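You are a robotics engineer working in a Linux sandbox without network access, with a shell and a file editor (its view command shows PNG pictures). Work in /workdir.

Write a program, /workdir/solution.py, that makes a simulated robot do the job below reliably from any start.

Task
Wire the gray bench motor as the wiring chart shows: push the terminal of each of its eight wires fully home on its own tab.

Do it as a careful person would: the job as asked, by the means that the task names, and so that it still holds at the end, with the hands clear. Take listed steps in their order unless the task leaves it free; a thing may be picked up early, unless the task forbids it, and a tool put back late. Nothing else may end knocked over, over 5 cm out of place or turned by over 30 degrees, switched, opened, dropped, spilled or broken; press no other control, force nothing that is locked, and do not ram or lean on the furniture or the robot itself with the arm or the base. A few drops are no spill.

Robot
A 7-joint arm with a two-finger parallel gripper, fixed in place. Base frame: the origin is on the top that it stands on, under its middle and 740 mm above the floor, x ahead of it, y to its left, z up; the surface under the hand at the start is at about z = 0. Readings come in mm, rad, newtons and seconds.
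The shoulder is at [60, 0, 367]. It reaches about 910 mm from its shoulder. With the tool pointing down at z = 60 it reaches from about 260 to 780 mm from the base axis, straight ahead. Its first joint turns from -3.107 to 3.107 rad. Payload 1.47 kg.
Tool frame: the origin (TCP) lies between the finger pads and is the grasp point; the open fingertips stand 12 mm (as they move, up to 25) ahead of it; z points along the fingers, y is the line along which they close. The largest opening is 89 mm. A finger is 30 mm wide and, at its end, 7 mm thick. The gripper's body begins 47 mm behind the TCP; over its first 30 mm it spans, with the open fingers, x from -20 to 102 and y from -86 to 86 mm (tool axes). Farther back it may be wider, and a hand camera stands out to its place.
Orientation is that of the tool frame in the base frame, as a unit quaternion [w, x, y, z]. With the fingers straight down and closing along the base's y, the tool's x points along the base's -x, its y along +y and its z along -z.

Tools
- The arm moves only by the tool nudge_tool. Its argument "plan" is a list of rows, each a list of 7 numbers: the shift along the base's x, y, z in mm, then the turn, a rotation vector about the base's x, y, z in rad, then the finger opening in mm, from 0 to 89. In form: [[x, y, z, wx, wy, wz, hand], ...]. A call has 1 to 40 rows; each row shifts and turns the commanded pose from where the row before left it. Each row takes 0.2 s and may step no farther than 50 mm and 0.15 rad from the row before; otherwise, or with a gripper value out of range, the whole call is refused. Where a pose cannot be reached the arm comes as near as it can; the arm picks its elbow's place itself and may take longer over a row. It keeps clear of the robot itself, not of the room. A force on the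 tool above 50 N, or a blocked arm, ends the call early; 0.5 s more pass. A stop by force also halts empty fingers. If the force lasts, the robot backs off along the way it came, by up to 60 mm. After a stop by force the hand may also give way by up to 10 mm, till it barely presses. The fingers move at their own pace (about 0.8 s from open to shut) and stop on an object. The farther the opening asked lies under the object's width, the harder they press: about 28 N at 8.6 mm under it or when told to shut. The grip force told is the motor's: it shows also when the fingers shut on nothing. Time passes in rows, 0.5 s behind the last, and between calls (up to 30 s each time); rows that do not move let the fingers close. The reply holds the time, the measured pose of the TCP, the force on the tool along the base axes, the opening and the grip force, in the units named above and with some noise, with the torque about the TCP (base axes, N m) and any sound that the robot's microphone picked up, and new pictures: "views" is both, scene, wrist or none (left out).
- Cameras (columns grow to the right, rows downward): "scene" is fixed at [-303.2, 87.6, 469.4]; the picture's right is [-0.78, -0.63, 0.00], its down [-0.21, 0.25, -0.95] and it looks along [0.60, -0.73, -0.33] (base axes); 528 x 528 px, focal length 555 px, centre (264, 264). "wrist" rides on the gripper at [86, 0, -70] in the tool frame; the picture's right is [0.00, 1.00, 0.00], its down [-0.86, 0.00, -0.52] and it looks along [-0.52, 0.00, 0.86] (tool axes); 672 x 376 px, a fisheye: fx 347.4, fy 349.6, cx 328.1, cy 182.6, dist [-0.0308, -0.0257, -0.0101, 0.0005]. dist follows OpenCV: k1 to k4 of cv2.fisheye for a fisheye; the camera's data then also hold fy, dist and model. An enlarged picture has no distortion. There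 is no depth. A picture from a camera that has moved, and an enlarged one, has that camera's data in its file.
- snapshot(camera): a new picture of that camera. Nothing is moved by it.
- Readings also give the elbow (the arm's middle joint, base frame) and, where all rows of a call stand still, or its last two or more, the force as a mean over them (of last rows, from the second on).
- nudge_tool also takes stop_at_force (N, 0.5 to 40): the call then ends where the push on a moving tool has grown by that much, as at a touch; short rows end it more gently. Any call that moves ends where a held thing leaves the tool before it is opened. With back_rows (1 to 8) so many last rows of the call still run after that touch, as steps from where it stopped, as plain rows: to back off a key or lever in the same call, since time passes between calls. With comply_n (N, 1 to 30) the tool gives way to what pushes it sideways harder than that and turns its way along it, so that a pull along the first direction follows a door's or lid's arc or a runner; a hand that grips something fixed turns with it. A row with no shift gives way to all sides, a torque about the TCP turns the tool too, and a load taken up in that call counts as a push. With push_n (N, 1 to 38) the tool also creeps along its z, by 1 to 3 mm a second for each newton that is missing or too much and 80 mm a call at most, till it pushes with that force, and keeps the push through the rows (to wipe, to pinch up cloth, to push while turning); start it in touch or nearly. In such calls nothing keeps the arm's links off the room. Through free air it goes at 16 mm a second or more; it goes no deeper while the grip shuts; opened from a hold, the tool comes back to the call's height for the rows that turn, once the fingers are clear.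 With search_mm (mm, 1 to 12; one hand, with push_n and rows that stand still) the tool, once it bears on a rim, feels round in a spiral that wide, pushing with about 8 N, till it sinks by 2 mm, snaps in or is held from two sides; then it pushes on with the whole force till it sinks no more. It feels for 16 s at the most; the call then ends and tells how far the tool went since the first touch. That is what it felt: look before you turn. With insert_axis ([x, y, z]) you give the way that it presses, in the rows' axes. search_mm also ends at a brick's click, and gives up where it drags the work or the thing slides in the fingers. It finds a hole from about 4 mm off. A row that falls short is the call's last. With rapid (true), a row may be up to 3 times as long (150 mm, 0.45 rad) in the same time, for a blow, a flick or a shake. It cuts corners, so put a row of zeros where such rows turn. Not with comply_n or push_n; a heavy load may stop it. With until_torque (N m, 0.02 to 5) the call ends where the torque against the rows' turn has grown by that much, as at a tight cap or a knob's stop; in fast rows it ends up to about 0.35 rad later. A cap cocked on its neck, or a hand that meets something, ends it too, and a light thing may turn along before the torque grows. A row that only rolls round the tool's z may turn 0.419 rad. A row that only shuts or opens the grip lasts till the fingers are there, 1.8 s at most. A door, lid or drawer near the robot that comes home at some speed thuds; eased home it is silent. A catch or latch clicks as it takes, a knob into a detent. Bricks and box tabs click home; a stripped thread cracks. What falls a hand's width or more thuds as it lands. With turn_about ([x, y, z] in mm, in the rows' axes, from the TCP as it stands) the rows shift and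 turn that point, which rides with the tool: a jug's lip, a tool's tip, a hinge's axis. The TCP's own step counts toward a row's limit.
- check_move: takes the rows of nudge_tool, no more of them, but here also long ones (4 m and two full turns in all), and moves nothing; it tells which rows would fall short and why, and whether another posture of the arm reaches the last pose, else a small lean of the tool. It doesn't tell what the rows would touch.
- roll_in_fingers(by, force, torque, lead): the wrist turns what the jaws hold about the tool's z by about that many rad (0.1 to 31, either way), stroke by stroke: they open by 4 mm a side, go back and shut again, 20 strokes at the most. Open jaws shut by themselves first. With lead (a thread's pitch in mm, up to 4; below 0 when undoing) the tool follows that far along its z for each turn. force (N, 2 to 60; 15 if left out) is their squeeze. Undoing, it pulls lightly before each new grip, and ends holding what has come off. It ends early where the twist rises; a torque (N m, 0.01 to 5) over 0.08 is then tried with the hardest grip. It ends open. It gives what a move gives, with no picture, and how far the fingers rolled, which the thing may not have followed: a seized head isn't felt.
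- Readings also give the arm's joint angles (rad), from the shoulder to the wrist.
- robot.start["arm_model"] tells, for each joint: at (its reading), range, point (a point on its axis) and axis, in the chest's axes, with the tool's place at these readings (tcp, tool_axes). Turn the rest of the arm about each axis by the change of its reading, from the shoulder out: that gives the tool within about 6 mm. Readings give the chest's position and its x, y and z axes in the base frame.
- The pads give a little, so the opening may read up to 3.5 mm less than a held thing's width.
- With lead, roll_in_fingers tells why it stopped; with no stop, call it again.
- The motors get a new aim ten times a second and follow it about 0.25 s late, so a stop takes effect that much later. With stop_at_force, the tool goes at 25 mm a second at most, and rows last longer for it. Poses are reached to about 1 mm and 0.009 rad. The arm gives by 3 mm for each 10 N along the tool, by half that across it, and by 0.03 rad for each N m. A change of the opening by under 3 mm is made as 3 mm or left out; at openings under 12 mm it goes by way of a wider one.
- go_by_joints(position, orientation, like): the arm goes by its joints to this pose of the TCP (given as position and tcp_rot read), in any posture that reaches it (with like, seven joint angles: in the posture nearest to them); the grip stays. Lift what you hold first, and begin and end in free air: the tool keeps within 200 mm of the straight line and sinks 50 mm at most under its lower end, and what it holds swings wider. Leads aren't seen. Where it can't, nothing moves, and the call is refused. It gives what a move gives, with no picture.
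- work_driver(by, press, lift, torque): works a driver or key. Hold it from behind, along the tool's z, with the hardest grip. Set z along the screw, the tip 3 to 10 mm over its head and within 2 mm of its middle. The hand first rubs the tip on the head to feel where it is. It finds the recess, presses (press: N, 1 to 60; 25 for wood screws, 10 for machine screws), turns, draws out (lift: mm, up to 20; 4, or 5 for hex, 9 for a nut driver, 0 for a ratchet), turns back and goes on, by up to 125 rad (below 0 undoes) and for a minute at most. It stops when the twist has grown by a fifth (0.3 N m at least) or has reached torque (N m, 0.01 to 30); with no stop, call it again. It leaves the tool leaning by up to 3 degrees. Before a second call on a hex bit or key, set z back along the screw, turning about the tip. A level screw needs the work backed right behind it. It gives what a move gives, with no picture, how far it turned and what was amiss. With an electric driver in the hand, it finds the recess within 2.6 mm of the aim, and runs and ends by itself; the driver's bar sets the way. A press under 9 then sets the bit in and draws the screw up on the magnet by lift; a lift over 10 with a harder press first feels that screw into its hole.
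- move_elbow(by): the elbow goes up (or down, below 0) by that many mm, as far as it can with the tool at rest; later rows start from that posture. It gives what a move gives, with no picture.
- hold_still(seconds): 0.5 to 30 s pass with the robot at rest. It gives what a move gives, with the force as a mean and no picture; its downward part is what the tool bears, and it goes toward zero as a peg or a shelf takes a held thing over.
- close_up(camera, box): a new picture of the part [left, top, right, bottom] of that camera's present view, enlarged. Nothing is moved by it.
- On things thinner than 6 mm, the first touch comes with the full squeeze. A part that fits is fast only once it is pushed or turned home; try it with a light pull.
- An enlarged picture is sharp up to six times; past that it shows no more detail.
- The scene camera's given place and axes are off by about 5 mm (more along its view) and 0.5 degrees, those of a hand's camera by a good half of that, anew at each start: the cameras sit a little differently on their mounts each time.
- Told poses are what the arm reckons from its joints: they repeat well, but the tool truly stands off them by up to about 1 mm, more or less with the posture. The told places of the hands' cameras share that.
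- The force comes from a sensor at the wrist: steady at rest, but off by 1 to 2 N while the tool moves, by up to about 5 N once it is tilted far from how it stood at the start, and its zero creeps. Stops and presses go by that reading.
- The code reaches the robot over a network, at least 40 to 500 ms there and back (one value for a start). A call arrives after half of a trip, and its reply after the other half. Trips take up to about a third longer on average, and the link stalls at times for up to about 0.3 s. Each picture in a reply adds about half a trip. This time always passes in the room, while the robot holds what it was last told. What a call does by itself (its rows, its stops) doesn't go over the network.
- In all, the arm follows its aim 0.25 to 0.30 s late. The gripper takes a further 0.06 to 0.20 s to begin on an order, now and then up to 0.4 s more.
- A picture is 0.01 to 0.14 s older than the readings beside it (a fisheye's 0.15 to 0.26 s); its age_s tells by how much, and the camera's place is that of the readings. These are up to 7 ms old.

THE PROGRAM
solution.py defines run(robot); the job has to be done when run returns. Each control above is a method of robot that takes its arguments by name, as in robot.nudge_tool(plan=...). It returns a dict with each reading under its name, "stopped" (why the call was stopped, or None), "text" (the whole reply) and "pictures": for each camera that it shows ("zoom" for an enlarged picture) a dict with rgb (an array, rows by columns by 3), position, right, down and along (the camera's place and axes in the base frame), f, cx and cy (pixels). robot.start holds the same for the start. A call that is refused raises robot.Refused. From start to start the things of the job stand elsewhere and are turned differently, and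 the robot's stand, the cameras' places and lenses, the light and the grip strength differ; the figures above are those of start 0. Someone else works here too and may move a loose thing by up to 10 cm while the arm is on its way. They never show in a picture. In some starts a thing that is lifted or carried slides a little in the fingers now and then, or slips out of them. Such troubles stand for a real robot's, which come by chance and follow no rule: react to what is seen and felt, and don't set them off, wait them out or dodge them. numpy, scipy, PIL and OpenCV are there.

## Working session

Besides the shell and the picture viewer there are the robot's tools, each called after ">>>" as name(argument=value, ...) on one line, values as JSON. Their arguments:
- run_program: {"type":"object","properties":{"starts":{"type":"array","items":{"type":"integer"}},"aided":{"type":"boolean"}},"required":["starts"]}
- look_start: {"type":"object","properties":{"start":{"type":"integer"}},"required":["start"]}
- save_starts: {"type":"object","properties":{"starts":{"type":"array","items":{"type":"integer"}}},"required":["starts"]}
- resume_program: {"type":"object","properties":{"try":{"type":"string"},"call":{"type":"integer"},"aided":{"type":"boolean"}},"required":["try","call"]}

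Start 0 reads:
time_s: 0.0
position: [175.2, -424.8, 445.2]
tcp_rot: [-0.002, -0.001, 1.0, 0.001]
ft_force: [0.0, 0.0, 0.0]
ft_torque: [0.0, 0.0, 0.0]
width: 88.8
grip_force: 0.2
joint angles: [-1.346, -0.127, 0.038, 1.84, 0.002, 1.431, 1.831]
elbow: [64.9, -13.9, 664.0]
chest position: [0.0, 0.0, 366.8]
chest axes: [[1.0, 0.0004, 0.0], [-0.0004, 1.0, 0.0], [0.0, 0.0, 1.0]]
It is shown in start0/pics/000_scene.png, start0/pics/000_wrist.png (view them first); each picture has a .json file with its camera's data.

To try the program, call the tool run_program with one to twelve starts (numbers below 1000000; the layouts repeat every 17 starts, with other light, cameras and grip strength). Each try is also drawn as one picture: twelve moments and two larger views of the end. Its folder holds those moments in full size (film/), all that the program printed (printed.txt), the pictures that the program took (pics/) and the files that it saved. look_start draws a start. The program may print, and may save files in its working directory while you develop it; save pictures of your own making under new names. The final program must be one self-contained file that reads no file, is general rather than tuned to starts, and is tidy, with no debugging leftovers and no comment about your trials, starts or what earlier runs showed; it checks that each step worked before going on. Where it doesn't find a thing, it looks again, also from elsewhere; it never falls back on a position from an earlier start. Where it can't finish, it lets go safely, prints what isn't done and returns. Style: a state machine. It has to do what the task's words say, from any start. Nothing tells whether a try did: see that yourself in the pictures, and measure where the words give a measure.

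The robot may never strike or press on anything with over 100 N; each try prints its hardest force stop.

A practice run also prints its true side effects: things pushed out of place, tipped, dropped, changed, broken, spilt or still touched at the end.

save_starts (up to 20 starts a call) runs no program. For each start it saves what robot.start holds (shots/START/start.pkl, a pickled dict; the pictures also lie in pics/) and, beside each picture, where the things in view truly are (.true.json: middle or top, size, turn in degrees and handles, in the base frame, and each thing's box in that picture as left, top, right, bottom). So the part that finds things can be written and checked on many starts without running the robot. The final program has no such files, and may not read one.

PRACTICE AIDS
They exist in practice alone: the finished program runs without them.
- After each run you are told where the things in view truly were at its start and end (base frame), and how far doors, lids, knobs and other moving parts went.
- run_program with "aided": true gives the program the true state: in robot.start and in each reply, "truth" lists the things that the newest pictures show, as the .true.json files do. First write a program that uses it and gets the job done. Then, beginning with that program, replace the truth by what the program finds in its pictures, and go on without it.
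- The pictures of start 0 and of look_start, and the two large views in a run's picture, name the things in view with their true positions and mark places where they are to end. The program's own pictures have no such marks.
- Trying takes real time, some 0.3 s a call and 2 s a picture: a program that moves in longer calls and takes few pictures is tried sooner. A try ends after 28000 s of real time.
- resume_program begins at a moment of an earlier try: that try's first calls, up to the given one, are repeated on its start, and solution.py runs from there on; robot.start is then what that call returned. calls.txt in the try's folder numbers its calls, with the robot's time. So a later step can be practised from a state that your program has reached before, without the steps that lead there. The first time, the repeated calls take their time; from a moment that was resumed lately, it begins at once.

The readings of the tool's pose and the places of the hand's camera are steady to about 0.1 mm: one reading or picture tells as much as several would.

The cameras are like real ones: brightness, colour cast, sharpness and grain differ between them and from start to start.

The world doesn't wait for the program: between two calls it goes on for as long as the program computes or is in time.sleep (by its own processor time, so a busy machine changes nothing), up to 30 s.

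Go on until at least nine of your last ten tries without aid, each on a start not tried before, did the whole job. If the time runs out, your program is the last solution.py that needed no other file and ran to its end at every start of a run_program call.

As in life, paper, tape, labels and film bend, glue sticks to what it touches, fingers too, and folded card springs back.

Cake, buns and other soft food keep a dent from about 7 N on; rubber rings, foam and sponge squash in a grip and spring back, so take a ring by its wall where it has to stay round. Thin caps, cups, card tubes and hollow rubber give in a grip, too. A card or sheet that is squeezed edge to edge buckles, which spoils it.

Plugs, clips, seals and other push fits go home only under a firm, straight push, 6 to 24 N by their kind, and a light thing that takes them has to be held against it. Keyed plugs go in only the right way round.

```bash
cd /workdir && ls -laR . | head -50 && cat start0/pics/*.json; nproc; free -g; python3 -c "import cv2, numpy, scipy; print(cv2.__version__, numpy.__version__, scipy.__version__)"
```

```text
.:
total 16
drwxr-xr-x  4 agent agent 4096 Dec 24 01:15 .
drwxr-xr-x 22 root  root  4096 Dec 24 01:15 ..
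drwxr-xr-x  2 agent agent 4096 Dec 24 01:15 pics
drwxr-xr-x  3 agent agent 4096 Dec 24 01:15 start0

./pics:
total 8
drwxr-xr-x 2 agent agent 4096 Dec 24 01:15 .
drwxr-xr-x 4 agent agent 4096 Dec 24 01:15 ..

./start0:
total 12
drwxr-xr-x 3 agent agent 4096 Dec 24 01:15 .
drwxr-xr-x 4 agent agent 4096 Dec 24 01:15 ..
drwxr-xr-x 2 agent agent 4096 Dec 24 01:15 pics

./start0/pics:
total 684
drwxr-xr-x 2 agent agent   4096 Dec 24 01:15 .
drwxr-xr-x 3 agent agent   4096 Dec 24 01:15 ..
-rw-r--r-- 1 agent agent    195 Jan  1  1970 000_scene.json
-rw-r--r-- 1 agent agent 357827 Jan  1  1970 000_scene.png
-rw-r--r-- 1 agent agent    270 Jan  1  1970 000_wrist.json
-rw-r--r-- 1 agent agent 322209 Jan  1  1970 000_wrist.png
{"position": [-303.2, 87.6, 469.4], "right": [-0.7765, -0.6301, 0.0], "down": [-0.2056, 0.2534, -0.9453], "along": [0.5956, -0.734, -0.3263], "f": 555.0, "cx": 264.0, "cy": 264.0, "age_s": 0.069}{"position": [88.9, -425.7, 515.4], "right": [-0.0023, 1.0, 0.0015], "down": [0.8576, 0.0012, 0.5144], "along": [0.5144, 0.0024, -0.8576], "f": 347.4, "cx": 328.1, "cy": 182.6, "fy": 349.6, "dist": [-0.0308, -0.0257, -0.0101, 0.0005], "model": "fisheye", "age_s": 0.231}2
               total        used        free      shared  buff/cache   available
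Mem:               3           0           3           0           0           3
Swap:              0           0           0
4.12.0 2.3.5 1.16.1
```

View /workdir/start0/pics/000_scene.png

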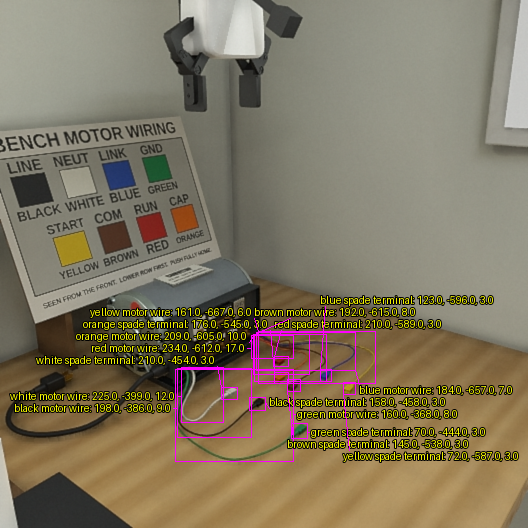

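View /workdir/start0/pics/000_wrist.png

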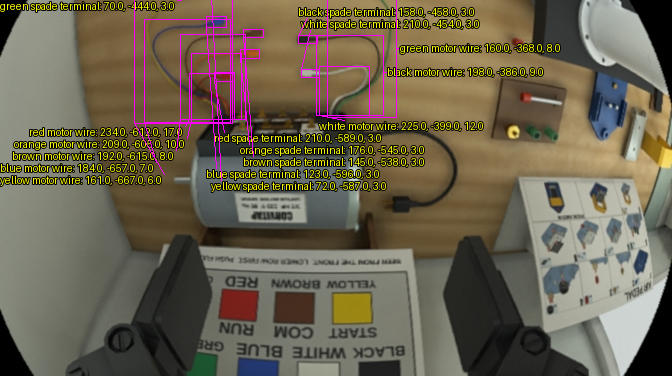

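>>> save_starts(starts=[0,1,2,3,4,5,6,7,8,9,10,11,12,13,14,15,16])

```text
shots/0: start.pkl, pics/000_scene.true.json, pics/000_wrist.true.json
shots/1: start.pkl, pics/000_scene.true.json, pics/000_wrist.true.json
shots/2: start.pkl, pics/000_scene.true.json, pics/000_wrist.true.json
shots/3: start.pkl, pics/000_scene.true.json, pics/000_wrist.true.json
shots/4: start.pkl, pics/000_scene.true.json, pics/000_wrist.true.json
shots/5: start.pkl, pics/000_scene.true.json, pics/000_wrist.true.json
shots/6: start.pkl, pics/000_scene.true.json, pics/000_wrist.true.json
shots/7: start.pkl, pics/000_scene.true.json, pics/000_wrist.true.json
shots/8: start.pkl, pics/000_scene.true.json, pics/000_wrist.true.json
shots/9: start.pkl, pics/000_scene.true.json, pics/000_wrist.true.json
shots/10: start.pkl, pics/000_scene.true.json, pics/000_wrist.true.json
shots/11: start.pkl, pics/000_scene.true.json, pics/000_wrist.true.json
shots/12: start.pkl, pics/000_scene.true.json, pics/000_wrist.true.json
shots/13: start.pkl, pics/000_scene.true.json, pics/000_wrist.true.json
shots/14: start.pkl, pics/000_scene.true.json, pics/000_wrist.true.json
shots/15: start.pkl, pics/000_scene.true.json, pics/000_wrist.true.json
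shots/16: start.pkl, pics/000_scene.true.json, pics/000_wrist.true.json
```

```bash
cd /workdir && ls shots/0 shots/0/pics; cat shots/0/pics/000_wrist.true.json; echo; cat shots/0/pics/000_scene.true.json; python3 -c "
import pickle
s=pickle.load(open('shots/0/start.pkl','rb'))
for k,v in s.items():
    if k=='pictures':
        for c,p in v.items(): print(c,{a:(b if a!='rgb' else b.shape) for a,b in p.items()})
    else: print(k,v)
"
```

```text
shots/0:
pics
start.pkl

shots/0/pics:
000_scene.json
000_scene.png
000_scene.true.json
000_wrist.json
000_wrist.png
000_wrist.true.json
{"time_s": 0.0, "things": [{"name": "white motor wire", "centre": [225.0, -399.0, 12.0], "corners": [[202.0, -374.0, 2.0], [211.0, -440.0, 3.0], [264.0, -423.0, 44.0], [226.0, -371.0, 2.0]], "top_z": 44.0, "box": [319, 66, 369, 115]}, {"name": "white spade terminal", "centre": [210.0, -454.0, 3.0], "size": [11.0, 7.0, 27.0], "yaw": 175.0, "tilt": 90, "foot_top_z": [0.0, 7.0], "box": [301, 69, 319, 77]}, {"name": "black motor wire", "centre": [198.0, -386.0, 9.0], "corners": [[158.0, -365.0, 1.0], [158.0, -445.0, 3.0], [264.0, -418.0, 44.0], [219.0, -357.0, 2.0]], "top_z": 44.0, "box": [316, 35, 383, 115]}, {"name": "black spade terminal", "centre": [158.0, -458.0, 3.0], "size": [11.0, 7.0, 27.0], "yaw": -179.0, "tilt": 90, "foot_top_z": [0.0, 7.0], "box": [298, 35, 317, 43]}, {"name": "green motor wire", "centre": [160.0, -368.0, 8.0], "corners": [[97.0, -349.0, 1.0], [70.0, -430.0, 3.0], [264.0, -413.0, 44.0], [226.0, -358.0, 3.0]], "top_z": 44.0, "box": [327, -19, 396, 117]}, {"name": "green spade terminal", "centre": [70.0, -444.0, 3.0], "size": [11.0, 7.0, 27.0], "yaw": 180.0, "tilt": 90, "foot_top_z": [0.0, 7.0], "box": [306, -22, 327, -14]}, {"name": "red motor wire", "centre": [234.0,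 -612.0, 17.0], "corners": [[210.0, -619.0, 3.0], [237.0, -647.0, 11.0], [264.0, -572.0, 40.0], [251.0, -575.0, 37.0]], "top_z": 40.0, "box": [189, 73, 234, 119]}, {"name": "red spade terminal", "centre": [210.0, -589.0, 3.0], "size": [11.0, 7.0, 27.0], "yaw": 0.0, "tilt": 90, "foot_top_z": [0.0, 7.0], "box": [214, 72, 234, 81]}, {"name": "orange motor wire", "centre": [209.0, -605.0, 10.0], "corners": [[182.0, -628.0, 2.0], [220.0, -631.0, 2.0], [264.0, -577.0, 40.0], [176.0, -559.0, 3.0]], "top_z": 40.0, "box": [191, 53, 241, 119]}, {"name": "orange spade terminal", "centre": [176.0, -545.0, 3.0], "size": [11.0, 7.0, 27.0], "yaw": -1.0, "tilt": 90, "foot_top_z": [0.0, 7.0], "box": [240, 49, 259, 58]}, {"name": "brown motor wire", "centre": [192.0, -615.0, 8.0], "corners": [[151.0, -638.0, 1.0], [212.0, -647.0, 1.0], [264.0, -582.0, 40.0], [147.0, -552.0, 3.0]], "top_z": 40.0, "box": [180, 34, 245, 119]}, {"name": "brown spade terminal", "centre": [145.0, -538.0, 3.0], "size": [11.0, 7.0, 27.0], "yaw": 6.0, "tilt": 90, "foot_top_z": [0.0, 7.0], "box": [243, 29, 263, 37]}, {"name": "blue motor wire", "centre": [184.0, -657.0, 7.0], "corners": [[125.0, -610.0, 3.0], [136.0, -706.0, 1.0], [225.0, -661.0, 1.0], [264.0, -587.0, 40.0]], "top_z": 40.0, "box": [144, 19, 230, 122]}, {"name": "blue spade terminal", "centre": [123.0, -596.0, 3.0], "size": [11.0, 7.0, 27.0], "yaw": 8.0, "tilt": 90, "foot_top_z": [0.0, 7.0], "box": [206, 16, 226, 27]}, {"name": "yellow motor wire", "centre": [161.0, -667.0, 6.0], "corners": [[73.0, -600.0, 3.0], [99.0, -712.0, 1.0], [223.0, -676.0, 1.0], [264.0, -591.0, 40.0]], "top_z": 40.0, "box": [134, -11, 232, 123]}, {"name": "yellow spade terminal", "centre": [72.0, -587.0, 3.0], "size": [11.0, 7.0, 27.0], "yaw": 7.0, "tilt": 90, "foot_top_z":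 [0.0, 7.0], "box": [211, -16, 231, -5]}]}
{"time_s": 0.0, "things": [{"name": "white motor wire", "centre": [225.0, -399.0, 12.0], "corners": [[202.0, -374.0, 2.0], [211.0, -440.0, 3.0], [264.0, -423.0, 44.0], [226.0, -371.0, 2.0]], "top_z": 44.0, "box": [181, 367, 223, 422]}, {"name": "white spade terminal", "centre": [210.0, -454.0, 3.0], "size": [11.0, 7.0, 27.0], "yaw": 175.0, "tilt": 90, "foot_top_z": [0.0, 7.0], "box": [221, 387, 237, 399]}, {"name": "black motor wire", "centre": [198.0, -386.0, 9.0], "corners": [[158.0, -365.0, 1.0], [158.0, -445.0, 3.0], [264.0, -418.0, 44.0], [219.0, -357.0, 2.0]], "top_z": 44.0, "box": [177, 368, 251, 437]}, {"name": "black spade terminal", "centre": [158.0, -458.0, 3.0], "size": [11.0, 7.0, 27.0], "yaw": -179.0, "tilt": 90, "foot_top_z": [0.0, 7.0], "box": [249, 397, 265, 410]}, {"name": "green motor wire", "centre": [160.0, -368.0, 8.0], "corners": [[97.0, -349.0, 1.0], [70.0, -430.0, 3.0], [264.0, -413.0, 44.0], [226.0, -358.0, 3.0]], "top_z": 44.0, "box": [175, 369, 293, 461]}, {"name": "green spade terminal", "centre": [70.0, -444.0, 3.0], "size": [11.0, 7.0, 27.0], "yaw": 180.0, "tilt": 90, "foot_top_z": [0.0, 7.0], "box": [291, 423, 307, 438]}, {"name": "red motor wire", "centre": [234.0, -612.0, 17.0], "corners": [[210.0, -619.0, 3.0], [237.0, -647.0, 11.0], [264.0, -572.0, 40.0], [251.0, -575.0, 37.0]], "top_z": 40.0, "box": [251, 335, 293, 358]}, {"name": "red spade terminal", "centre": [210.0, -589.0, 3.0], "size": [11.0, 7.0, 27.0], "yaw": 0.0, "tilt": 90, "foot_top_z": [0.0, 7.0], "box": [274, 356, 288, 366]}, {"name": "orange motor wire", "centre": [209.0, -605.0, 10.0], "corners": [[182.0, -628.0, 2.0], [220.0, -631.0, 2.0], [264.0, -577.0, 40.0], [176.0, -559.0, 3.0]], "top_z": 40.0, "box": [253, 334, 309, 374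]}, {"name": "orange spade terminal", "centre": [176.0, -545.0, 3.0], "size": [11.0, 7.0, 27.0], "yaw": -1.0, "tilt": 90, "foot_top_z": [0.0, 7.0], "box": [274, 372, 288, 383]}, {"name": "brown motor wire", "centre": [192.0, -615.0, 8.0], "corners": [[151.0, -638.0, 1.0], [212.0, -647.0, 1.0], [264.0, -582.0, 40.0], [147.0, -552.0, 3.0]], "top_z": 40.0, "box": [254, 334, 326, 381]}, {"name": "brown spade terminal", "centre": [145.0, -538.0, 3.0], "size": [11.0, 7.0, 27.0], "yaw": 6.0, "tilt": 90, "foot_top_z": [0.0, 7.0], "box": [287, 379, 300, 391]}, {"name": "blue motor wire", "centre": [184.0, -657.0, 7.0], "corners": [[125.0, -610.0, 3.0], [136.0, -706.0, 1.0], [225.0, -661.0, 1.0], [264.0, -587.0, 40.0]], "top_z": 40.0, "box": [256, 332, 355, 370]}, {"name": "blue spade terminal", "centre": [123.0, -596.0, 3.0], "size": [11.0, 7.0, 27.0], "yaw": 8.0, "tilt": 90, "foot_top_z": [0.0, 7.0], "box": [320, 369, 331, 381]}, {"name": "yellow motor wire", "centre": [161.0, -667.0, 6.0], "corners": [[73.0, -600.0, 3.0], [99.0, -712.0, 1.0], [223.0, -676.0, 1.0], [264.0, -591.0, 40.0]], "top_z": 40.0, "box": [258, 331, 375, 383]}, {"name": "yellow spade terminal", "centre": [72.0, -587.0, 3.0], "size": [11.0, 7.0, 27.0], "yaw": 7.0, "tilt": 90, "foot_top_z": [0.0, 7.0], "box": [343, 382, 355, 394]}]}stopped None
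text time_s: 0.0
position: [175.2, -424.8, 445.2]
tcp_rot: [-0.002, -0.001, 1.0, 0.001]
ft_force: [0.0, 0.0, 0.0]
ft_torque: [0.0, 0.0, 0.0]
width: 88.8
grip_force: 0.2
joint angles: [-1.346, -0.127, 0.038, 1.84, 0.002, 1.431, 1.831]
elbow: [64.9, -13.9, 664.0]
chest position: [0.0, 0.0, 366.8]
chest axes: [[1.0, 0.0004, 0.0], [-0.0004, 1.0, 0.0], [0.0, 0.0, 1.0]]
time_s 0.0
position [175.2, -424.8, 445.2]
tcp_rot [-0.002, -0.001, 1.0, 0.001]
ft_force [0.0, 0.0, 0.0]
ft_torque [0.0, 0.0, 0.0]
width 88.8
grip_force 0.2
joint angles [-1.346, -0.127, 0.038, 1.84, 0.002, 1.431, 1.831]
elbow [64.9, -13.9, 664.0]
chest position [0.0, 0.0, 366.8]
chest axes [[1.0, 0.0004, 0.0], [-0.0004, 1.0, 0.0], [0.0, 0.0, 1.0]]
scene {'position': array([-303.2,   87.6,  469.4]), 'right': array([-0.7765, -0.6301,  0.    ]), 'down': array([-0.2056,  0.2534, -0.9453]), 'along': array([ 0.5956, -0.734 , -0.3263]), 'f': 555.0, 'cx': 264.0, 'cy': 264.0, 'age_s': 0.069, 'rgb': (528, 528, 3)}
wrist {'position': array([  88.9, -425.7,  515.4]), 'right': array([-0.0023,  1.    ,  0.0015]), 'down': array([0.8576, 0.0012, 0.5144]), 'along': array([ 0.5144,  0.0024, -0.8576]), 'f': 347.4, 'cx': 328.1, 'cy': 182.6, 'fy': 349.6, 'dist': array([-0.0308, -0.0257, -0.0101,  0.0005]), 'model': 'fisheye', 'age_s': 0.231, 'rgb': (376, 672, 3)}
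arm_model {'at': [-1.34565, -0.12689, 0.0377, 1.83993, 0.00209, 1.43152, 1.83102], 'range': [[-3.05433, 3.05433], [-2.02458, 2.05949], [-3.05433, 3.05433], [-0.05236, 3.15905], [-3.05433, 3.05433], [-1.65806, 3.10669], [-3.05433, 3.05433]], 'point': [[60.0, 0.0, 0.0], [60.0, 0.0, 0.0], [51.7, 36.1, 290.7], [65.3, -14.1, 297.3], [156.3, -352.1, 325.4], [156.3, -352.1, 325.4], [175.6, -425.3, 228.2]], 'axis': [[0.0, 0.0, 1.0], [0.9748, 0.2232, 0.0], [-0.0282, 0.1234, 0.992], [0.9657, 0.2596, -0.0048], [0.2563, -0.9561, -0.1419], [0.9658, 0.2593, -0.0027], [-0.0034, 0.0023, -1.0]], 'slides': [False, False, False, False, False, False, False], 'tcp': [175.1, -425.0, 78.4], 'tool_axes': [[-1.0, -0.002, 0.0034], [-0.002, 1.0, 0.0023], [-0.0034, 0.0023, -1.0]]}
```

```bash
cd /workdir && mkdir -p v && python3 -c "
import pickle, numpy as np, cv2
S=[pickle.load(open(f'shots/{i}/start.pkl','rb')) for i in range(17)]
for i,s in enumerate(S): print(i,s['position'],s['tcp_rot'],s['pictures']['scene']['position'],s['pictures']['scene']['along'], s.get('joint angles'))
for n,r in enumerate([range(0,9),range(9,17)]):
    ims=[S[i]['pictures']['scene']['rgb'].copy() for i in r]
    for i,im in zip(r,ims): cv2.putText(im,str(i),(10,30),0,1,(255,0,0),2)
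    while len(ims)<9: ims.append(np.zeros_like(ims[0]))
    cv2.imwrite(f'v/scenes{n}.png',np.vstack([np.hstack(ims[k*3:k*3+3]) for k in range(3)])[:,:,::-1])
    ims=[S[i]['pictures']['wrist']['rgb'].copy() for i in r]
    for i,im in zip(r,ims): cv2.putText(im,str(i),(10,30),0,1,(255,0,0),2)
    while len(ims)<9: ims.append(np.zeros_like(ims[0]))
    cv2.imwrite(f'v/wrists{n}.png',np.vstack([np.hstack(ims[k*3:k*3+3]) for k in range(3)])[:,:,::-1])
"
```

```text
0 [175.2, -424.8, 445.2] [-0.002, -0.001, 1.0, 0.001] [-303.2   87.6  469.4] [ 0.5956 -0.734  -0.3263] [-1.346, -0.127, 0.038, 1.84, 0.002, 1.431, 1.831]
1 [465.5, -201.3, 374.1] [0.0, -0.001, 1.0, 0.0] [  63.6 -326.1 1026.5] [ 0.3088 -0.1561 -0.9382] [-0.6, -0.086, 0.134, 1.998, 0.012, 1.227, 2.67]
2 [238.9, 311.2, 405.7] [0.001, 0.001, 1.0, 0.001] [-304.   -30.6  400.7] [ 0.8831  0.4187 -0.2118] [0.873, -0.415, 0.145, 2.215, 0.059, 1.337, -2.147]
3 [-14.3, -521.9, 428.4] [0.0, -0.001, 1.0, 0.001] [-181.5   36.5  556.1] [ 0.5612 -0.7159 -0.4154] [-1.67, 0.169, -0.047, 1.543, 0.007, 1.429, 1.422]
4 [138.4, -384.5, 430.2] [0.0, 0.0, 1.0, 0.0] [ 106.  -667.9  999. ] [ 0.1833  0.2653 -0.9466] [-1.468, -0.295, 0.084, 2.046, 0.024, 1.389, 1.749]
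5 [270.3, -333.8, 430.3] [0.001, -0.001, 1.0, 0.0] [ 138.7 -727.6  974. ] [ 0.2207  0.3295 -0.918 ] [-1.056, -0.288, 0.038, 2.04, 0.014, 1.388, 2.119]
6 [180.7, -438.8, 366.8] [0.0, 0.0, 1.0, 0.0] [ 41.  570.7 531.2] [ 0.3224 -0.9048 -0.2783] [-1.318, -0.072, 0.016, 2.005, 0.0, 1.208, 1.838]
7 [-8.6, -415.7, 368.6] [0.0, 0.0, 1.0, 0.0] [179.9 256.  488.2] [ 0.2654 -0.9026 -0.339 ] [-1.81, -0.187, 0.07, 2.121, 0.014, 1.206, 1.395]
8 [132.9, -510.3, 388.4] [0.001, -0.002, 1.0, -0.002] [ 121.4 -642.1 1017.1] [ 0.1742  0.0684 -0.9823] [-1.4, 0.122, -0.031, 1.717, 0.005, 1.299, 1.707]
9 [411.4, -196.9, 437.8] [0.0, 0.0, 1.0, 0.0] [ 56.7 346.5 353.3] [ 0.3878 -0.9102 -0.1456] [-0.829, -0.269, 0.272, 1.99, 0.072, 1.41, 2.564]
10 [184.1, 304.4, 430.8] [0.0, -0.001, 1.0, 0.0] [ 263.8  -40.  1008.6] [ 0.1866  0.2966 -0.9366] [1.021, -0.515, 0.124, 2.218, 0.061, 1.435, -2.025]
11 [469.9, 253.8, 439.6] [0.0, 0.001, 1.0, -0.001] [ -24.7 -371.   451. ] [ 0.6757  0.6777 -0.2899] [0.449, 0.012, 0.106, 1.703, -0.002, 1.426, -2.583]
12 [100.8, -343.2, 423.7] [-0.001, 0.0, 1.0, 0.002] [ 145.2 -741.2  986.3] [ 0.1632  0.288  -0.9436] [-1.574, -0.454, 0.096, 2.194, 0.042, 1.401, 1.646]
13 [197.8, -355.9, 428.4] [0.0, -0.001, 1.0, 0.0] [  90.8 -550.5 1029.3] [ 0.2004  0.0963 -0.975 ] [-1.309, -0.332, 0.089, 2.084, 0.03, 1.388, 1.911]
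14 [335.3, -298.9, 434.7] [0.0, 0.0, 1.0, -0.001] [-15.8 610.9 558.1] [ 0.3685 -0.8737 -0.3175] [-0.773, -0.246, -0.045, 1.99, -0.012, 1.398, 2.325]
15 [-93.6, -416.9, 432.2] [0.0, -0.001, 1.0, 0.001] [ 127.2 -522.8 1070.8] [ 1.999e-01  6.000e-04 -9.798e-01] [-1.972, -0.117, 0.045, 1.868, 0.003, 1.393, 1.211]
16 [-90.7, -382.0, 356.8] [0.0, -0.001, 1.0, 0.0] [123.5 275.2 473. ] [ 0.2671 -0.9102 -0.3166] [-2.042, -0.216, 0.087, 2.182, 0.019, 1.175, 1.176]
```

View /workdir/v/scenes0.png

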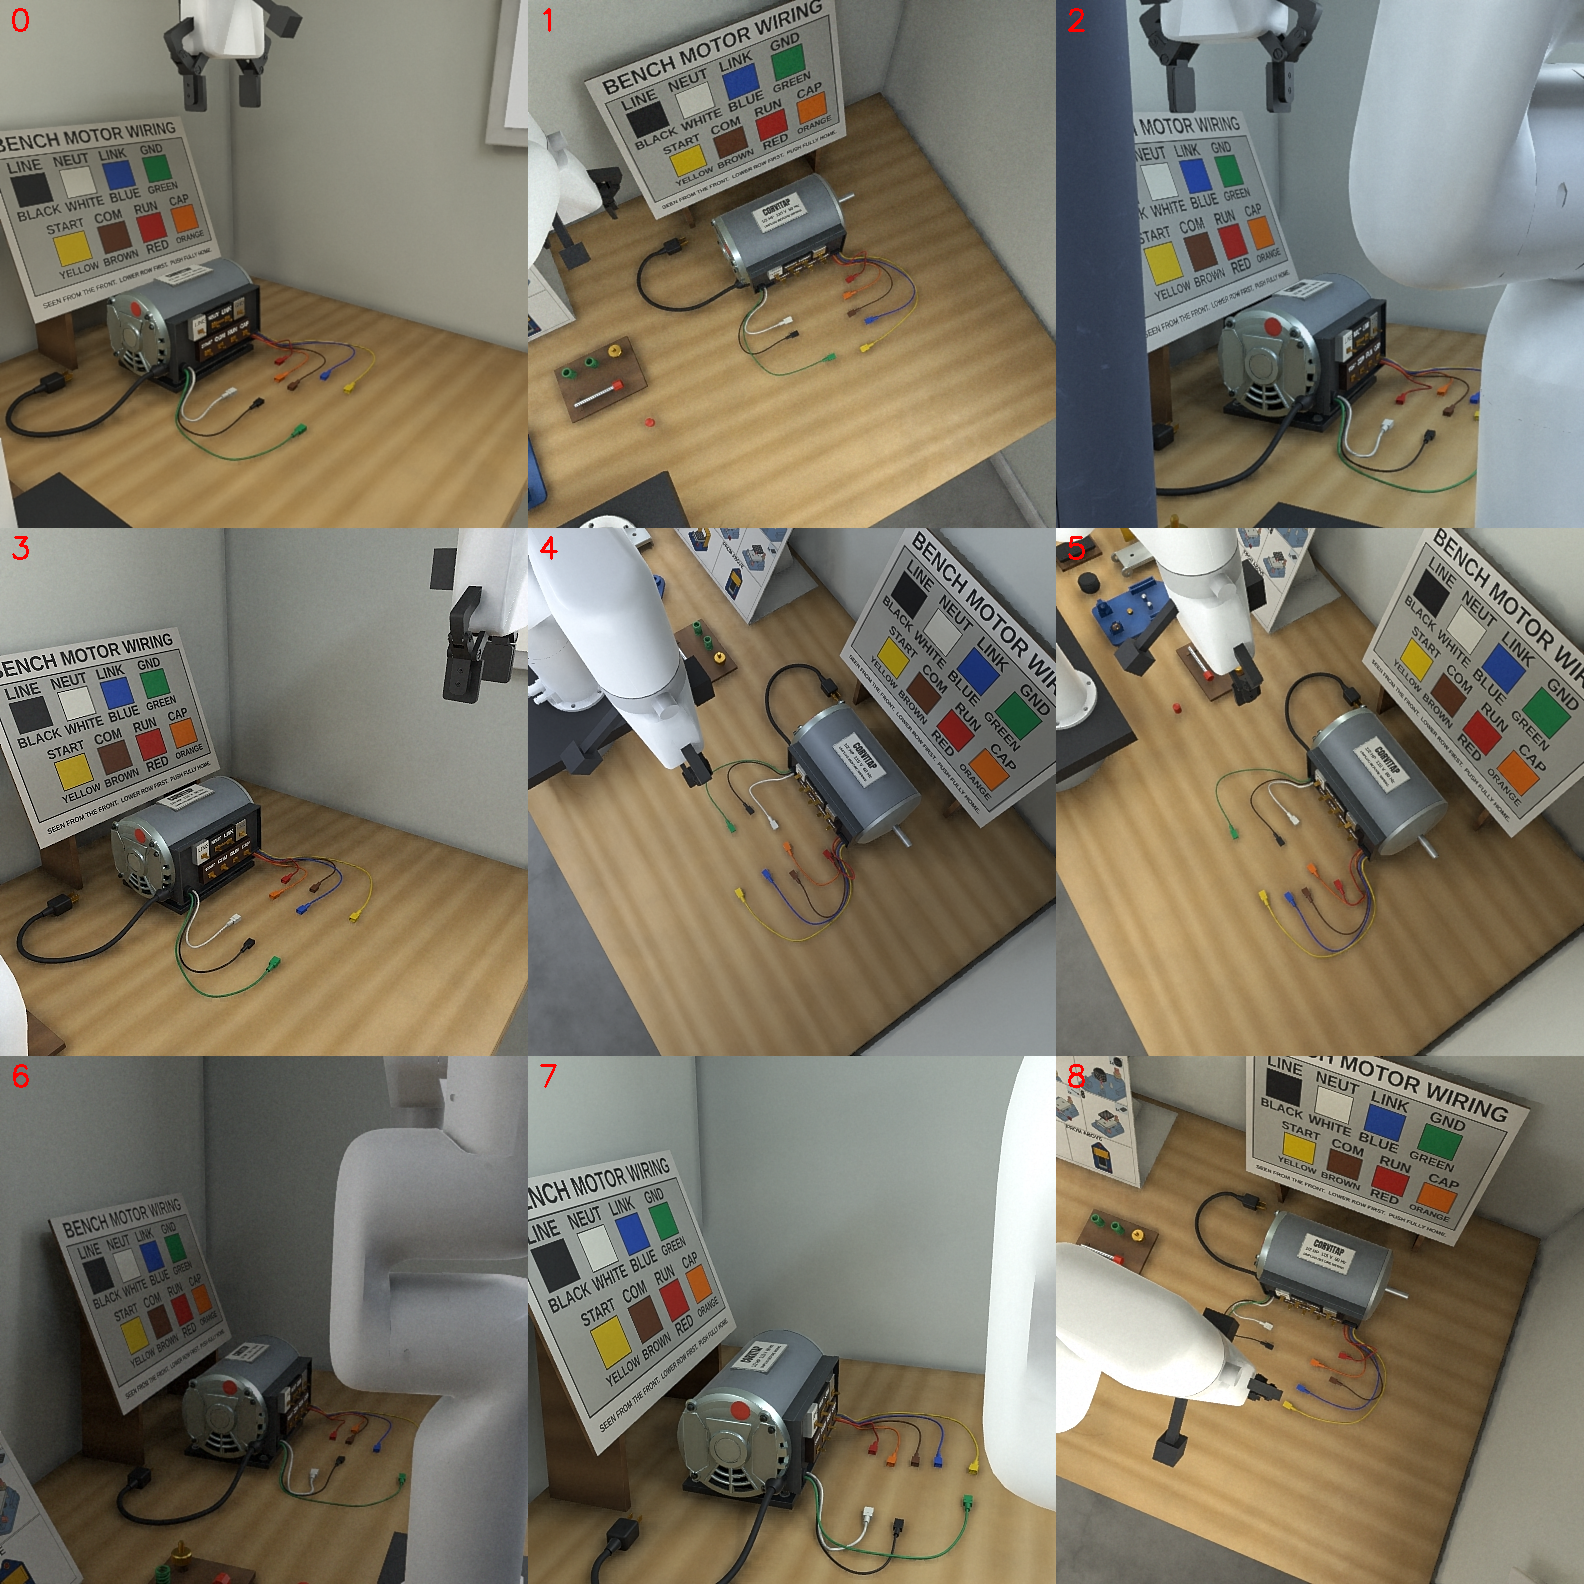

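View /workdir/v/wrists0.png

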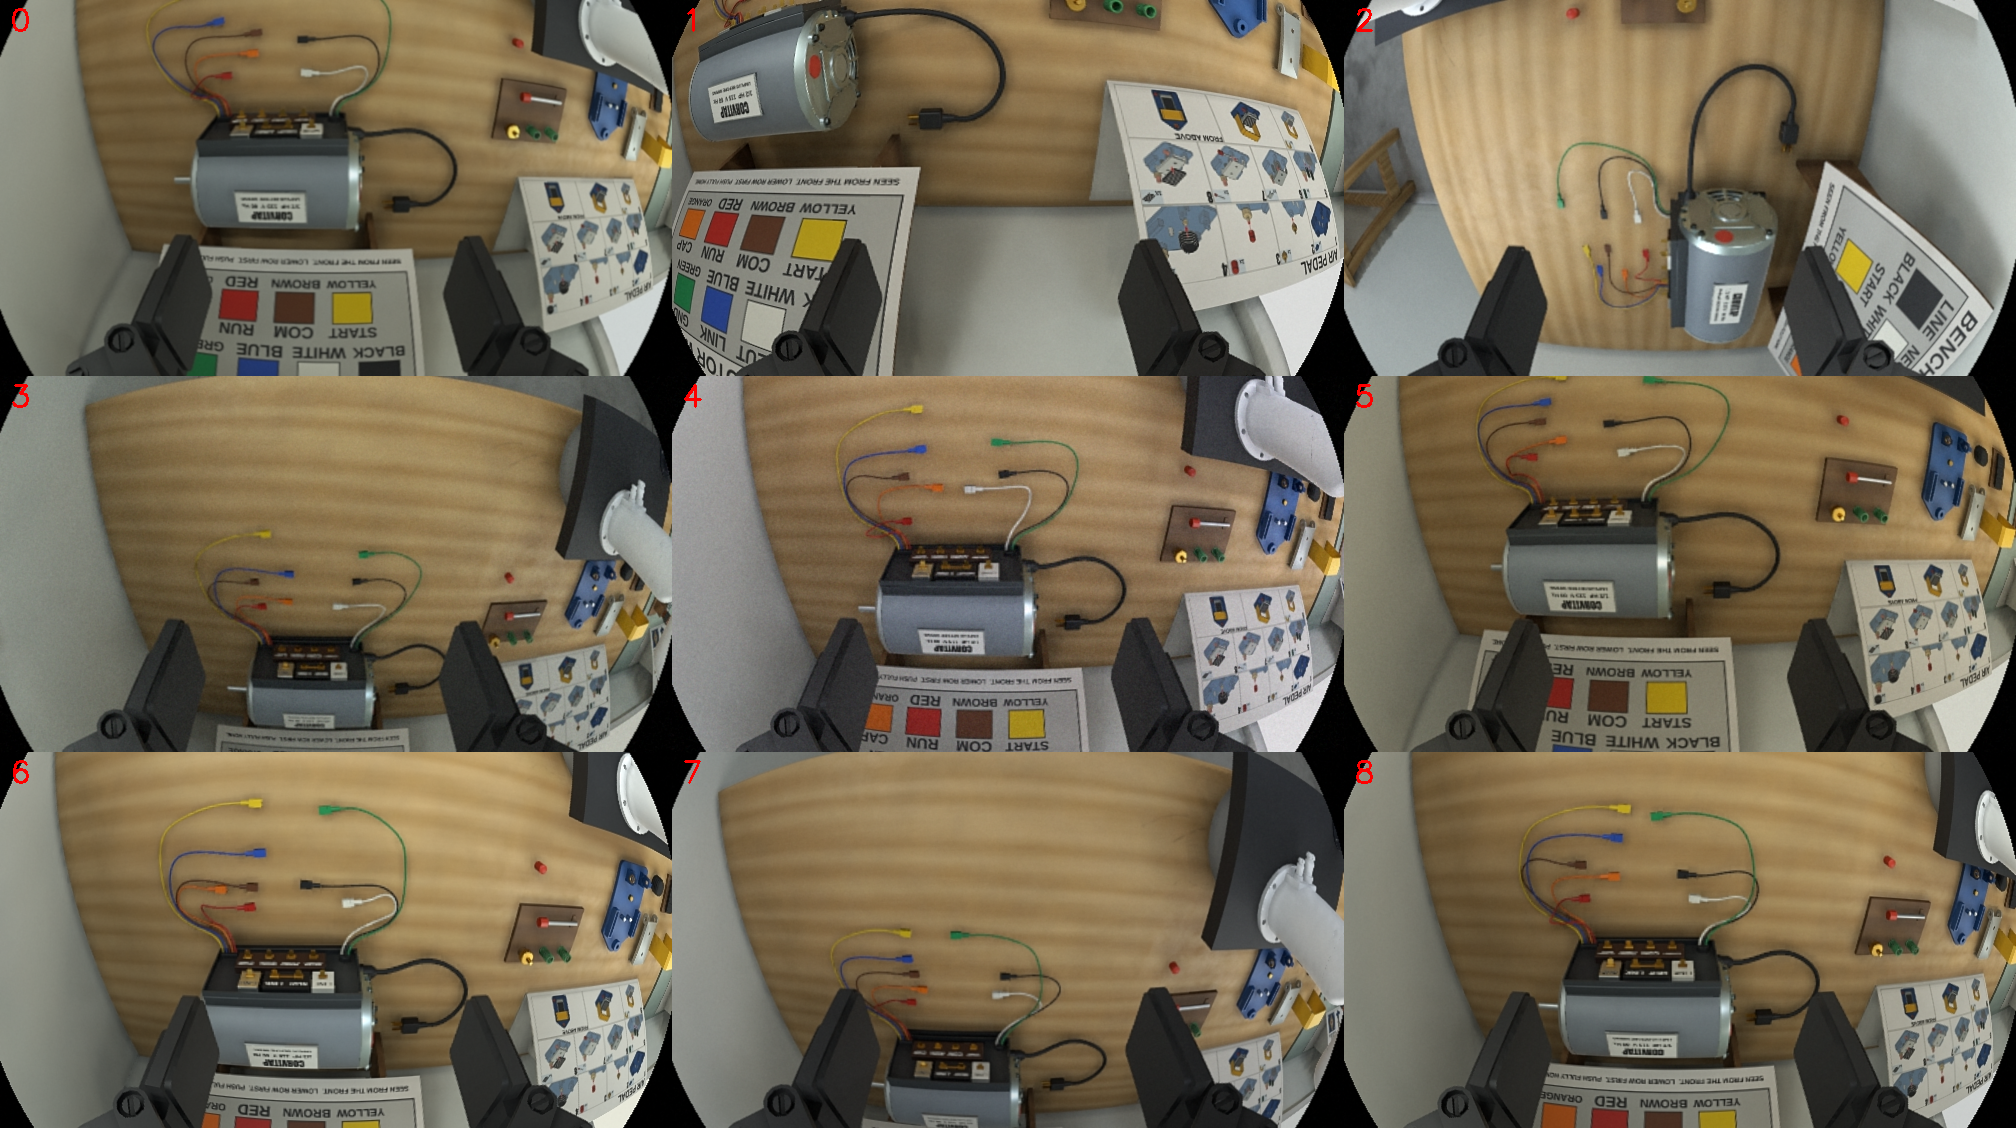

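View /workdir/v/wrists1.png

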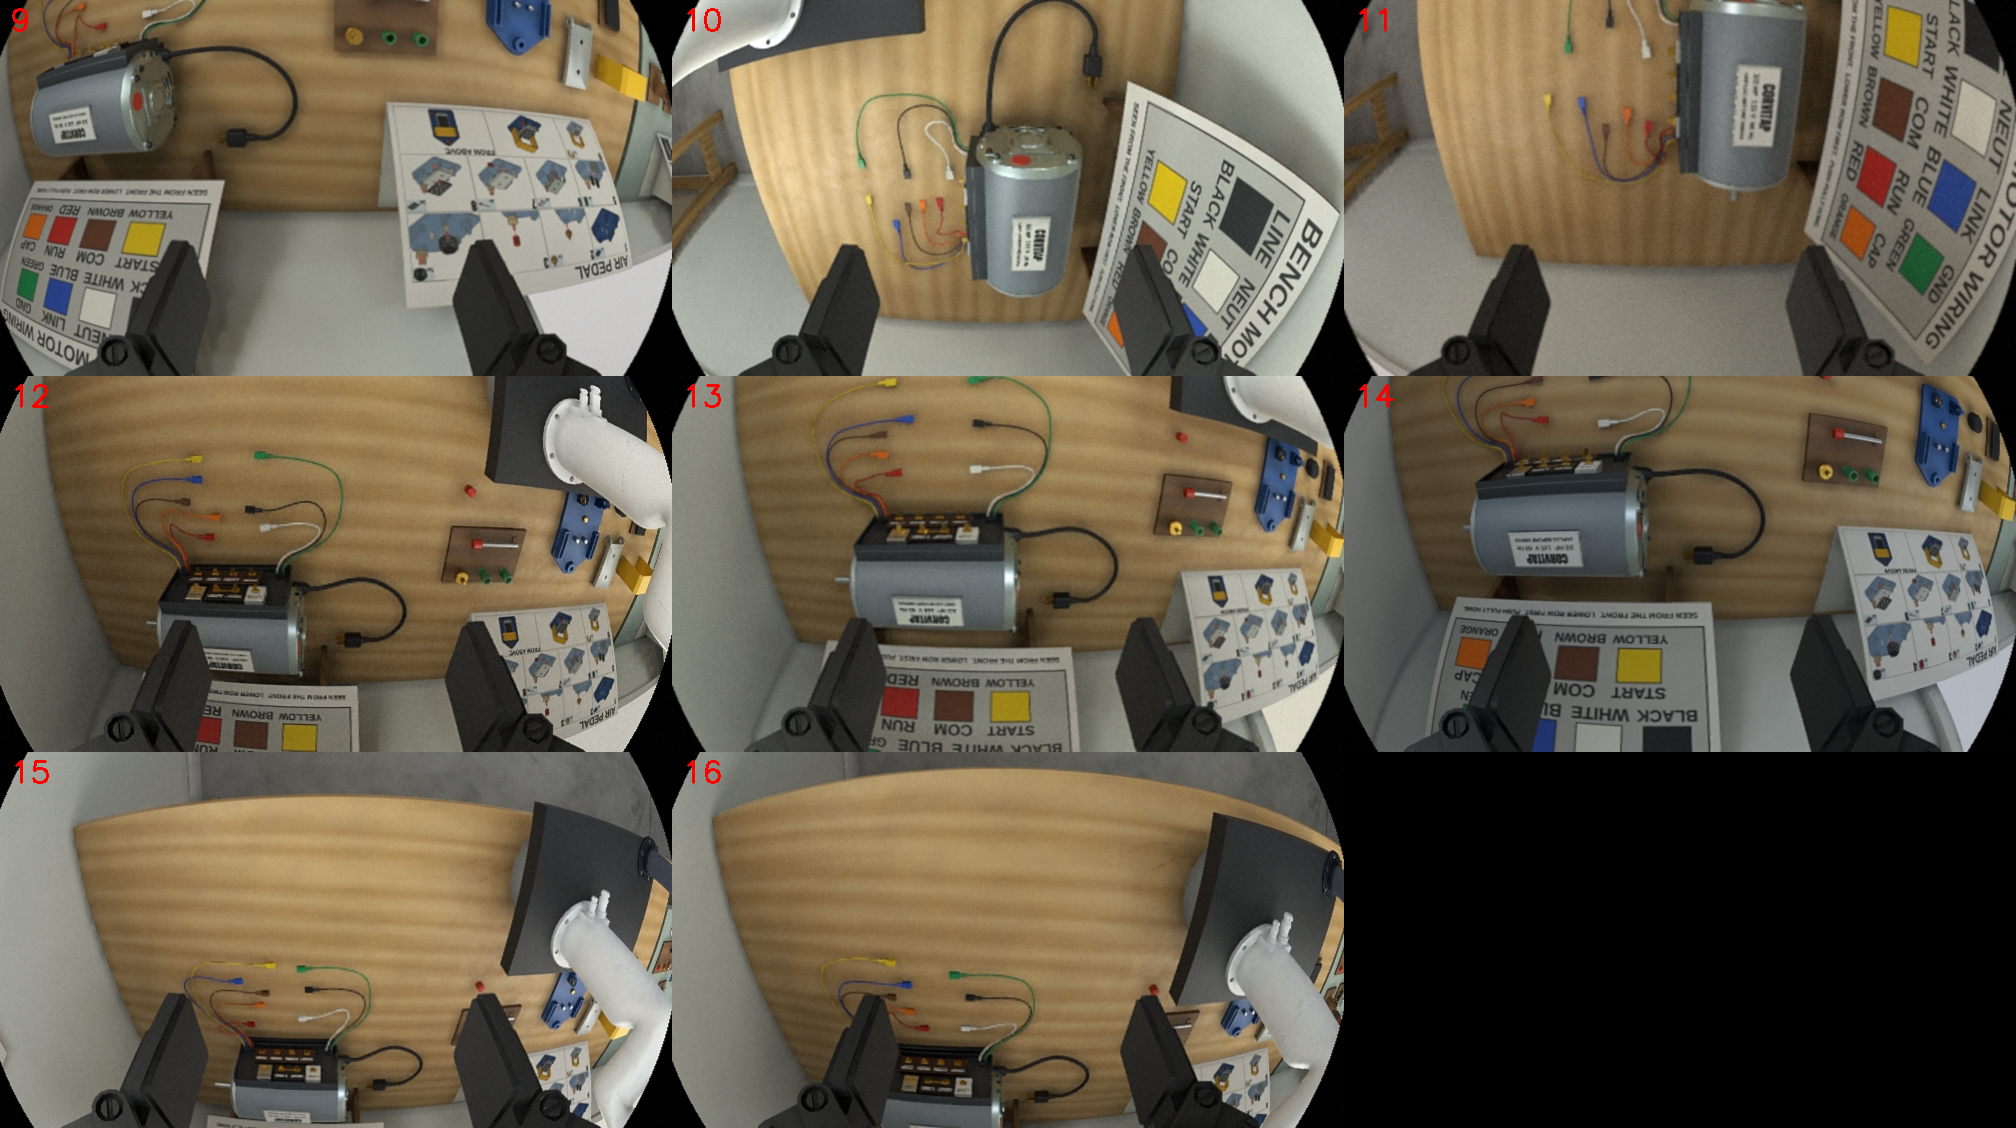

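```bash
cd /workdir && python3 -c "
import json, numpy as np
for i in range(17):
    T={}
    for c in ('scene','wrist'):
        for t in json.load(open(f'shots/{i}/pics/000_{c}.true.json'))['things']: T[t['name']]=t
    print('---',i,[k for k in T if 'wire' not in k and 'terminal' not in k])
    s=''
    for col in 'white black green red orange brown blue yellow'.split():
        t=T.get(col+' spade terminal'); w=T.get(col+' motor wire')
        if t: s+=f\"{col[:3]} {[int(a) for a in t['centre']]} {t['yaw']:.0f}/{t['tilt']}  \"
    print(s)
    print('   roots',[max(T[c+' motor wire']['corners'],key=lambda p:p[2]) for c in ('white','green','red','yellow') if c+' motor wire' in T])
"
```

```text
--- 0 []
whi [210, -454, 3] 175/90  bla [158, -458, 3] -179/90  gre [70, -444, 3] 180/90  red [210, -589, 3] 0/90  ora [176, -545, 3] -1/90  bro [145, -538, 3] 6/90  blu [123, -596, 3] 8/90  yel [72, -587, 3] 7/90  
   roots [[264.0, -423.0, 44.0], [264.0, -413.0, 44.0], [264.0, -572.0, 40.0], [264.0, -591.0, 40.0]]
--- 1 []
whi [294, -432, 3] 176/90  bla [263, -431, 3] 178/90  gre [190, -475, 3] 176/90  red [314, -597, 3] 7/90  ora [285, -575, 3] 0/90  bro [249, -565, 3] 2/90  blu [219, -589, 3] -5/90  yel [175, -553, 3] 2/90  
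   roots [[364.0, -423.0, 44.0], [364.0, -413.0, 44.0], [364.0, -572.0, 40.0], [364.0, -591.0, 40.0]]
--- 2 []
whi [500, 259, 3] -88/90  bla [493, 202, 3] -88/90  gre [471, 128, 3] -90/90  red [592, 271, 3] 97/90  ora [646, 226, 3] 89/90  bro [582, 200, 3] 87/90  blu [636, 178, 3] 90/90  yel [585, 160, 3] 98/90  
   roots [[473.0, 314.0, 44.0], [463.0, 314.0, 44.0], [623.0, 314.0, 40.0], [642.0, 314.0, 40.0]]
--- 3 []
whi [299, -493, 3] 179/90  bla [243, -461, 3] -173/90  gre [189, -453, 3] -173/90  red [302, -644, 3] 4/90  ora [288, -595, 3] -8/90  bro [247, -652, 3] 5/90  blu [229, -589, 3] -3/90  yel [152, -624, 3] 3/90  
   roots [[364.0, -473.0, 44.0], [364.0, -463.0, 44.0], [364.0, -622.0, 40.0], [364.0, -641.0, 40.0]]
--- 4 []
whi [231, -422, 3] 178/90  bla [207, -370, 3] -173/90  gre [159, -380, 3] 179/90  red [284, -538, 3] 4/90  ora [227, -483, 3] -6/90  bro [208, -535, 3] 2/90  blu [166, -504, 3] 4/90  yel [104, -506, 3] -2/90  
   roots [[314.0, -373.0, 44.0], [314.0, -363.0, 44.0], [314.0, -522.0, 40.0], [314.0, -542.0, 40.0]]
--- 5 []
whi [301, -397, 3] -174/90  bla [258, -416, 3] -178/90  gre [196, -358, 3] 173/90  red [300, -552, 3] -6/90  ora [278, -502, 3] 5/90  bro [246, -533, 3] -2/90  blu [217, -522, 3] 2/90  yel [179, -495, 3] -7/90  
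   roots [[364.0, -373.0, 44.0], [364.0, -363.0, 44.0], [364.0, -522.0, 40.0], [364.0, -542.0, 40.0]]
--- 6 []
whi [305, -408, 3] -175/90  bla [279, -466, 3] 174/90  gre [175, -440, 3] -174/90  red [312, -559, 3] 6/90  ora [282, -598, 3] -2/90  bro [280, -552, 3] -5/90  blu [232, -538, 3] 2/90  yel [163, -539, 3] -3/90  
   roots [[364.0, -423.0, 44.0], [364.0, -413.0, 44.0], [364.0, -572.0, 40.0], [364.0, -591.0, 40.0]]
--- 7 []
whi [286, -415, 3] -177/90  bla [249, -403, 3] 180/90  gre [173, -475, 3] -179/90  red [306, -574, 3] -1/90  ora [276, -550, 3] -4/90  bro [246, -560, 3] 1/90  blu [216, -567, 3] 3/90  yel [168, -563, 3] -7/90  
   roots [[364.0, -423.0, 44.0], [364.0, -413.0, 44.0], [364.0, -572.0, 40.0], [364.0, -591.0, 40.0]]
--- 8 []
whi [262, -473, 3] 173/90  bla [225, -491, 3] 176/90  gre [141, -526, 3] -173/90  red [261, -646, 3] 4/90  ora [227, -599, 3] 1/90  bro [207, -646, 3] -5/90  blu [170, -592, 3] -8/90  yel [129, -579, 3] -8/90  
   roots [[314.0, -473.0, 44.0], [314.0, -463.0, 44.0], [314.0, -622.0, 40.0], [314.0, -641.0, 40.0]]
--- 9 []
whi [325, -474, 3] 179/90  bla [267, -456, 3] -175/90  gre [195, -451, 3] 178/90  red [325, -583, 3] -8/90  ora [274, -632, 3] 0/90  bro [244, -591, 3] -5/90  blu [235, -635, 3] -2/90  yel [154, -646, 3] -5/90  
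   roots [[364.0, -473.0, 44.0], [364.0, -463.0, 44.0], [364.0, -622.0, 40.0], [364.0, -641.0, 40.0]]
--- 10 []
whi [374, 225, 3] -88/90  bla [373, 151, 3] -86/90  gre [351, 71, 3] -86/90  red [440, 204, 3] 94/90  ora [446, 171, 3] 85/90  bro [453, 143, 3] 87/90  blu [491, 115, 3] 94/90  yel [436, 71, 3] 88/90  
   roots [[323.0, 264.0, 44.0], [313.0, 264.0, 44.0], [473.0, 264.0, 40.0], [492.0, 264.0, 40.0]]
--- 11 []
whi [462, 218, 3] -83/90  bla [415, 166, 3] -91/90  gre [449, 102, 3] -93/90  red [590, 218, 3] 83/91  ora [567, 186, 3] 89/90  bro [594, 150, 3] 85/90  blu [548, 116, 3] 96/90  yel [539, 59, 3] 82/90  
   roots [[423.0, 264.0, 44.0], [413.0, 264.0, 44.0], [573.0, 264.0, 40.0], [592.0, 264.0, 40.0]]
--- 12 []
whi [255, -438, 3] -175/90  bla [225, -460, 3] 175/90  gre [138, -438, 3] 173/90  red [272, -547, 3] -3/90  ora [235, -530, 3] -1/90  bro [207, -580, 3] -8/90  blu [170, -553, 3] -6/90  yel [137, -549, 3] 0/90  
   roots [[314.0, -423.0, 44.0], [314.0, -413.0, 44.0], [314.0, -572.0, 40.0], [314.0, -592.0, 40.0]]
--- 13 []
whi [255, -385, 3] -180/90  bla [186, -380, 3] 175/90  gre [120, -386, 3] -172/90  red [257, -519, 3] 4/90  ora [226, -538, 3] -3/90  bro [194, -537, 3] 1/90  blu [174, -494, 3] -1/90  yel [115, -517, 3] -1/90  
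   roots [[314.0, -373.0, 44.0], [314.0, -363.0, 44.0], [314.0, -522.0, 40.0], [314.0, -541.0, 40.0]]
--- 14 []
whi [325, -389, 3] -180/90  bla [253, -400, 3] -175/90  gre [212, -393, 3] -179/90  red [311, -493, 3] -8/90  ora [281, -514, 3] -3/90  bro [248, -499, 3] 5/90  blu [217, -527, 3] -2/90  yel [184, -547, 3] -5/90  
   roots [[364.0, -373.0, 44.0], [364.0, -363.0, 44.0], [364.0, -522.0, 40.0], [364.0, -541.0, 40.0]]
--- 15 []
whi [313, -465, 3] -174/90  bla [239, -449, 3] -178/90  gre [191, -461, 3] -175/90  red [335, -584, 3] 0/90  ora [280, -557, 3] 5/90  bro [249, -544, 3] 0/90  blu [222, -593, 3] 3/90  yel [183, -527, 3] 2/90  
   roots [[364.0, -423.0, 44.0], [364.0, -413.0, 44.0], [364.0, -572.0, 40.0], [364.0, -592.0, 40.0]]
--- 16 []
whi [272, -442, 3] 176/90  bla [199, -431, 3] 177/90  gre [152, -454, 3] -179/90  red [276, -530, 3] 4/90  ora [233, -550, 3] -6/90  bro [203, -579, 3] -4/90  blu [174, -546, 3] 4/90  yel [128, -567, 3] -8/90  
   roots [[314.0, -423.0, 44.0], [314.0, -413.0, 44.0], [314.0, -572.0, 40.0], [314.0, -591.0, 40.0]]
```

>>> look_start(start=10)

```text
time_s: 0.0
position: [184.1, 304.4, 430.8]
tcp_rot: [0.0, -0.001, 1.0, 0.0]
ft_force: [0.0, 0.0, 0.0]
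ft_torque: [0.0, 0.0, 0.0]
width: 88.8
grip_force: 0.1
joint angles: [1.021, -0.515, 0.124, 2.218, 0.061, 1.435, -2.025]
elbow: [2.7, -81.1, 647.9]
chest position: [-0.1, 0.2, 367.1]
chest axes: [[1.0, -0.0004, 0.0], [0.0004, 1.0, 0.0], [0.0, 0.0, 1.0]]
pictures: runs/002_start10/pics/000_scene.png, runs/002_start10/pics/000_wrist.png
```

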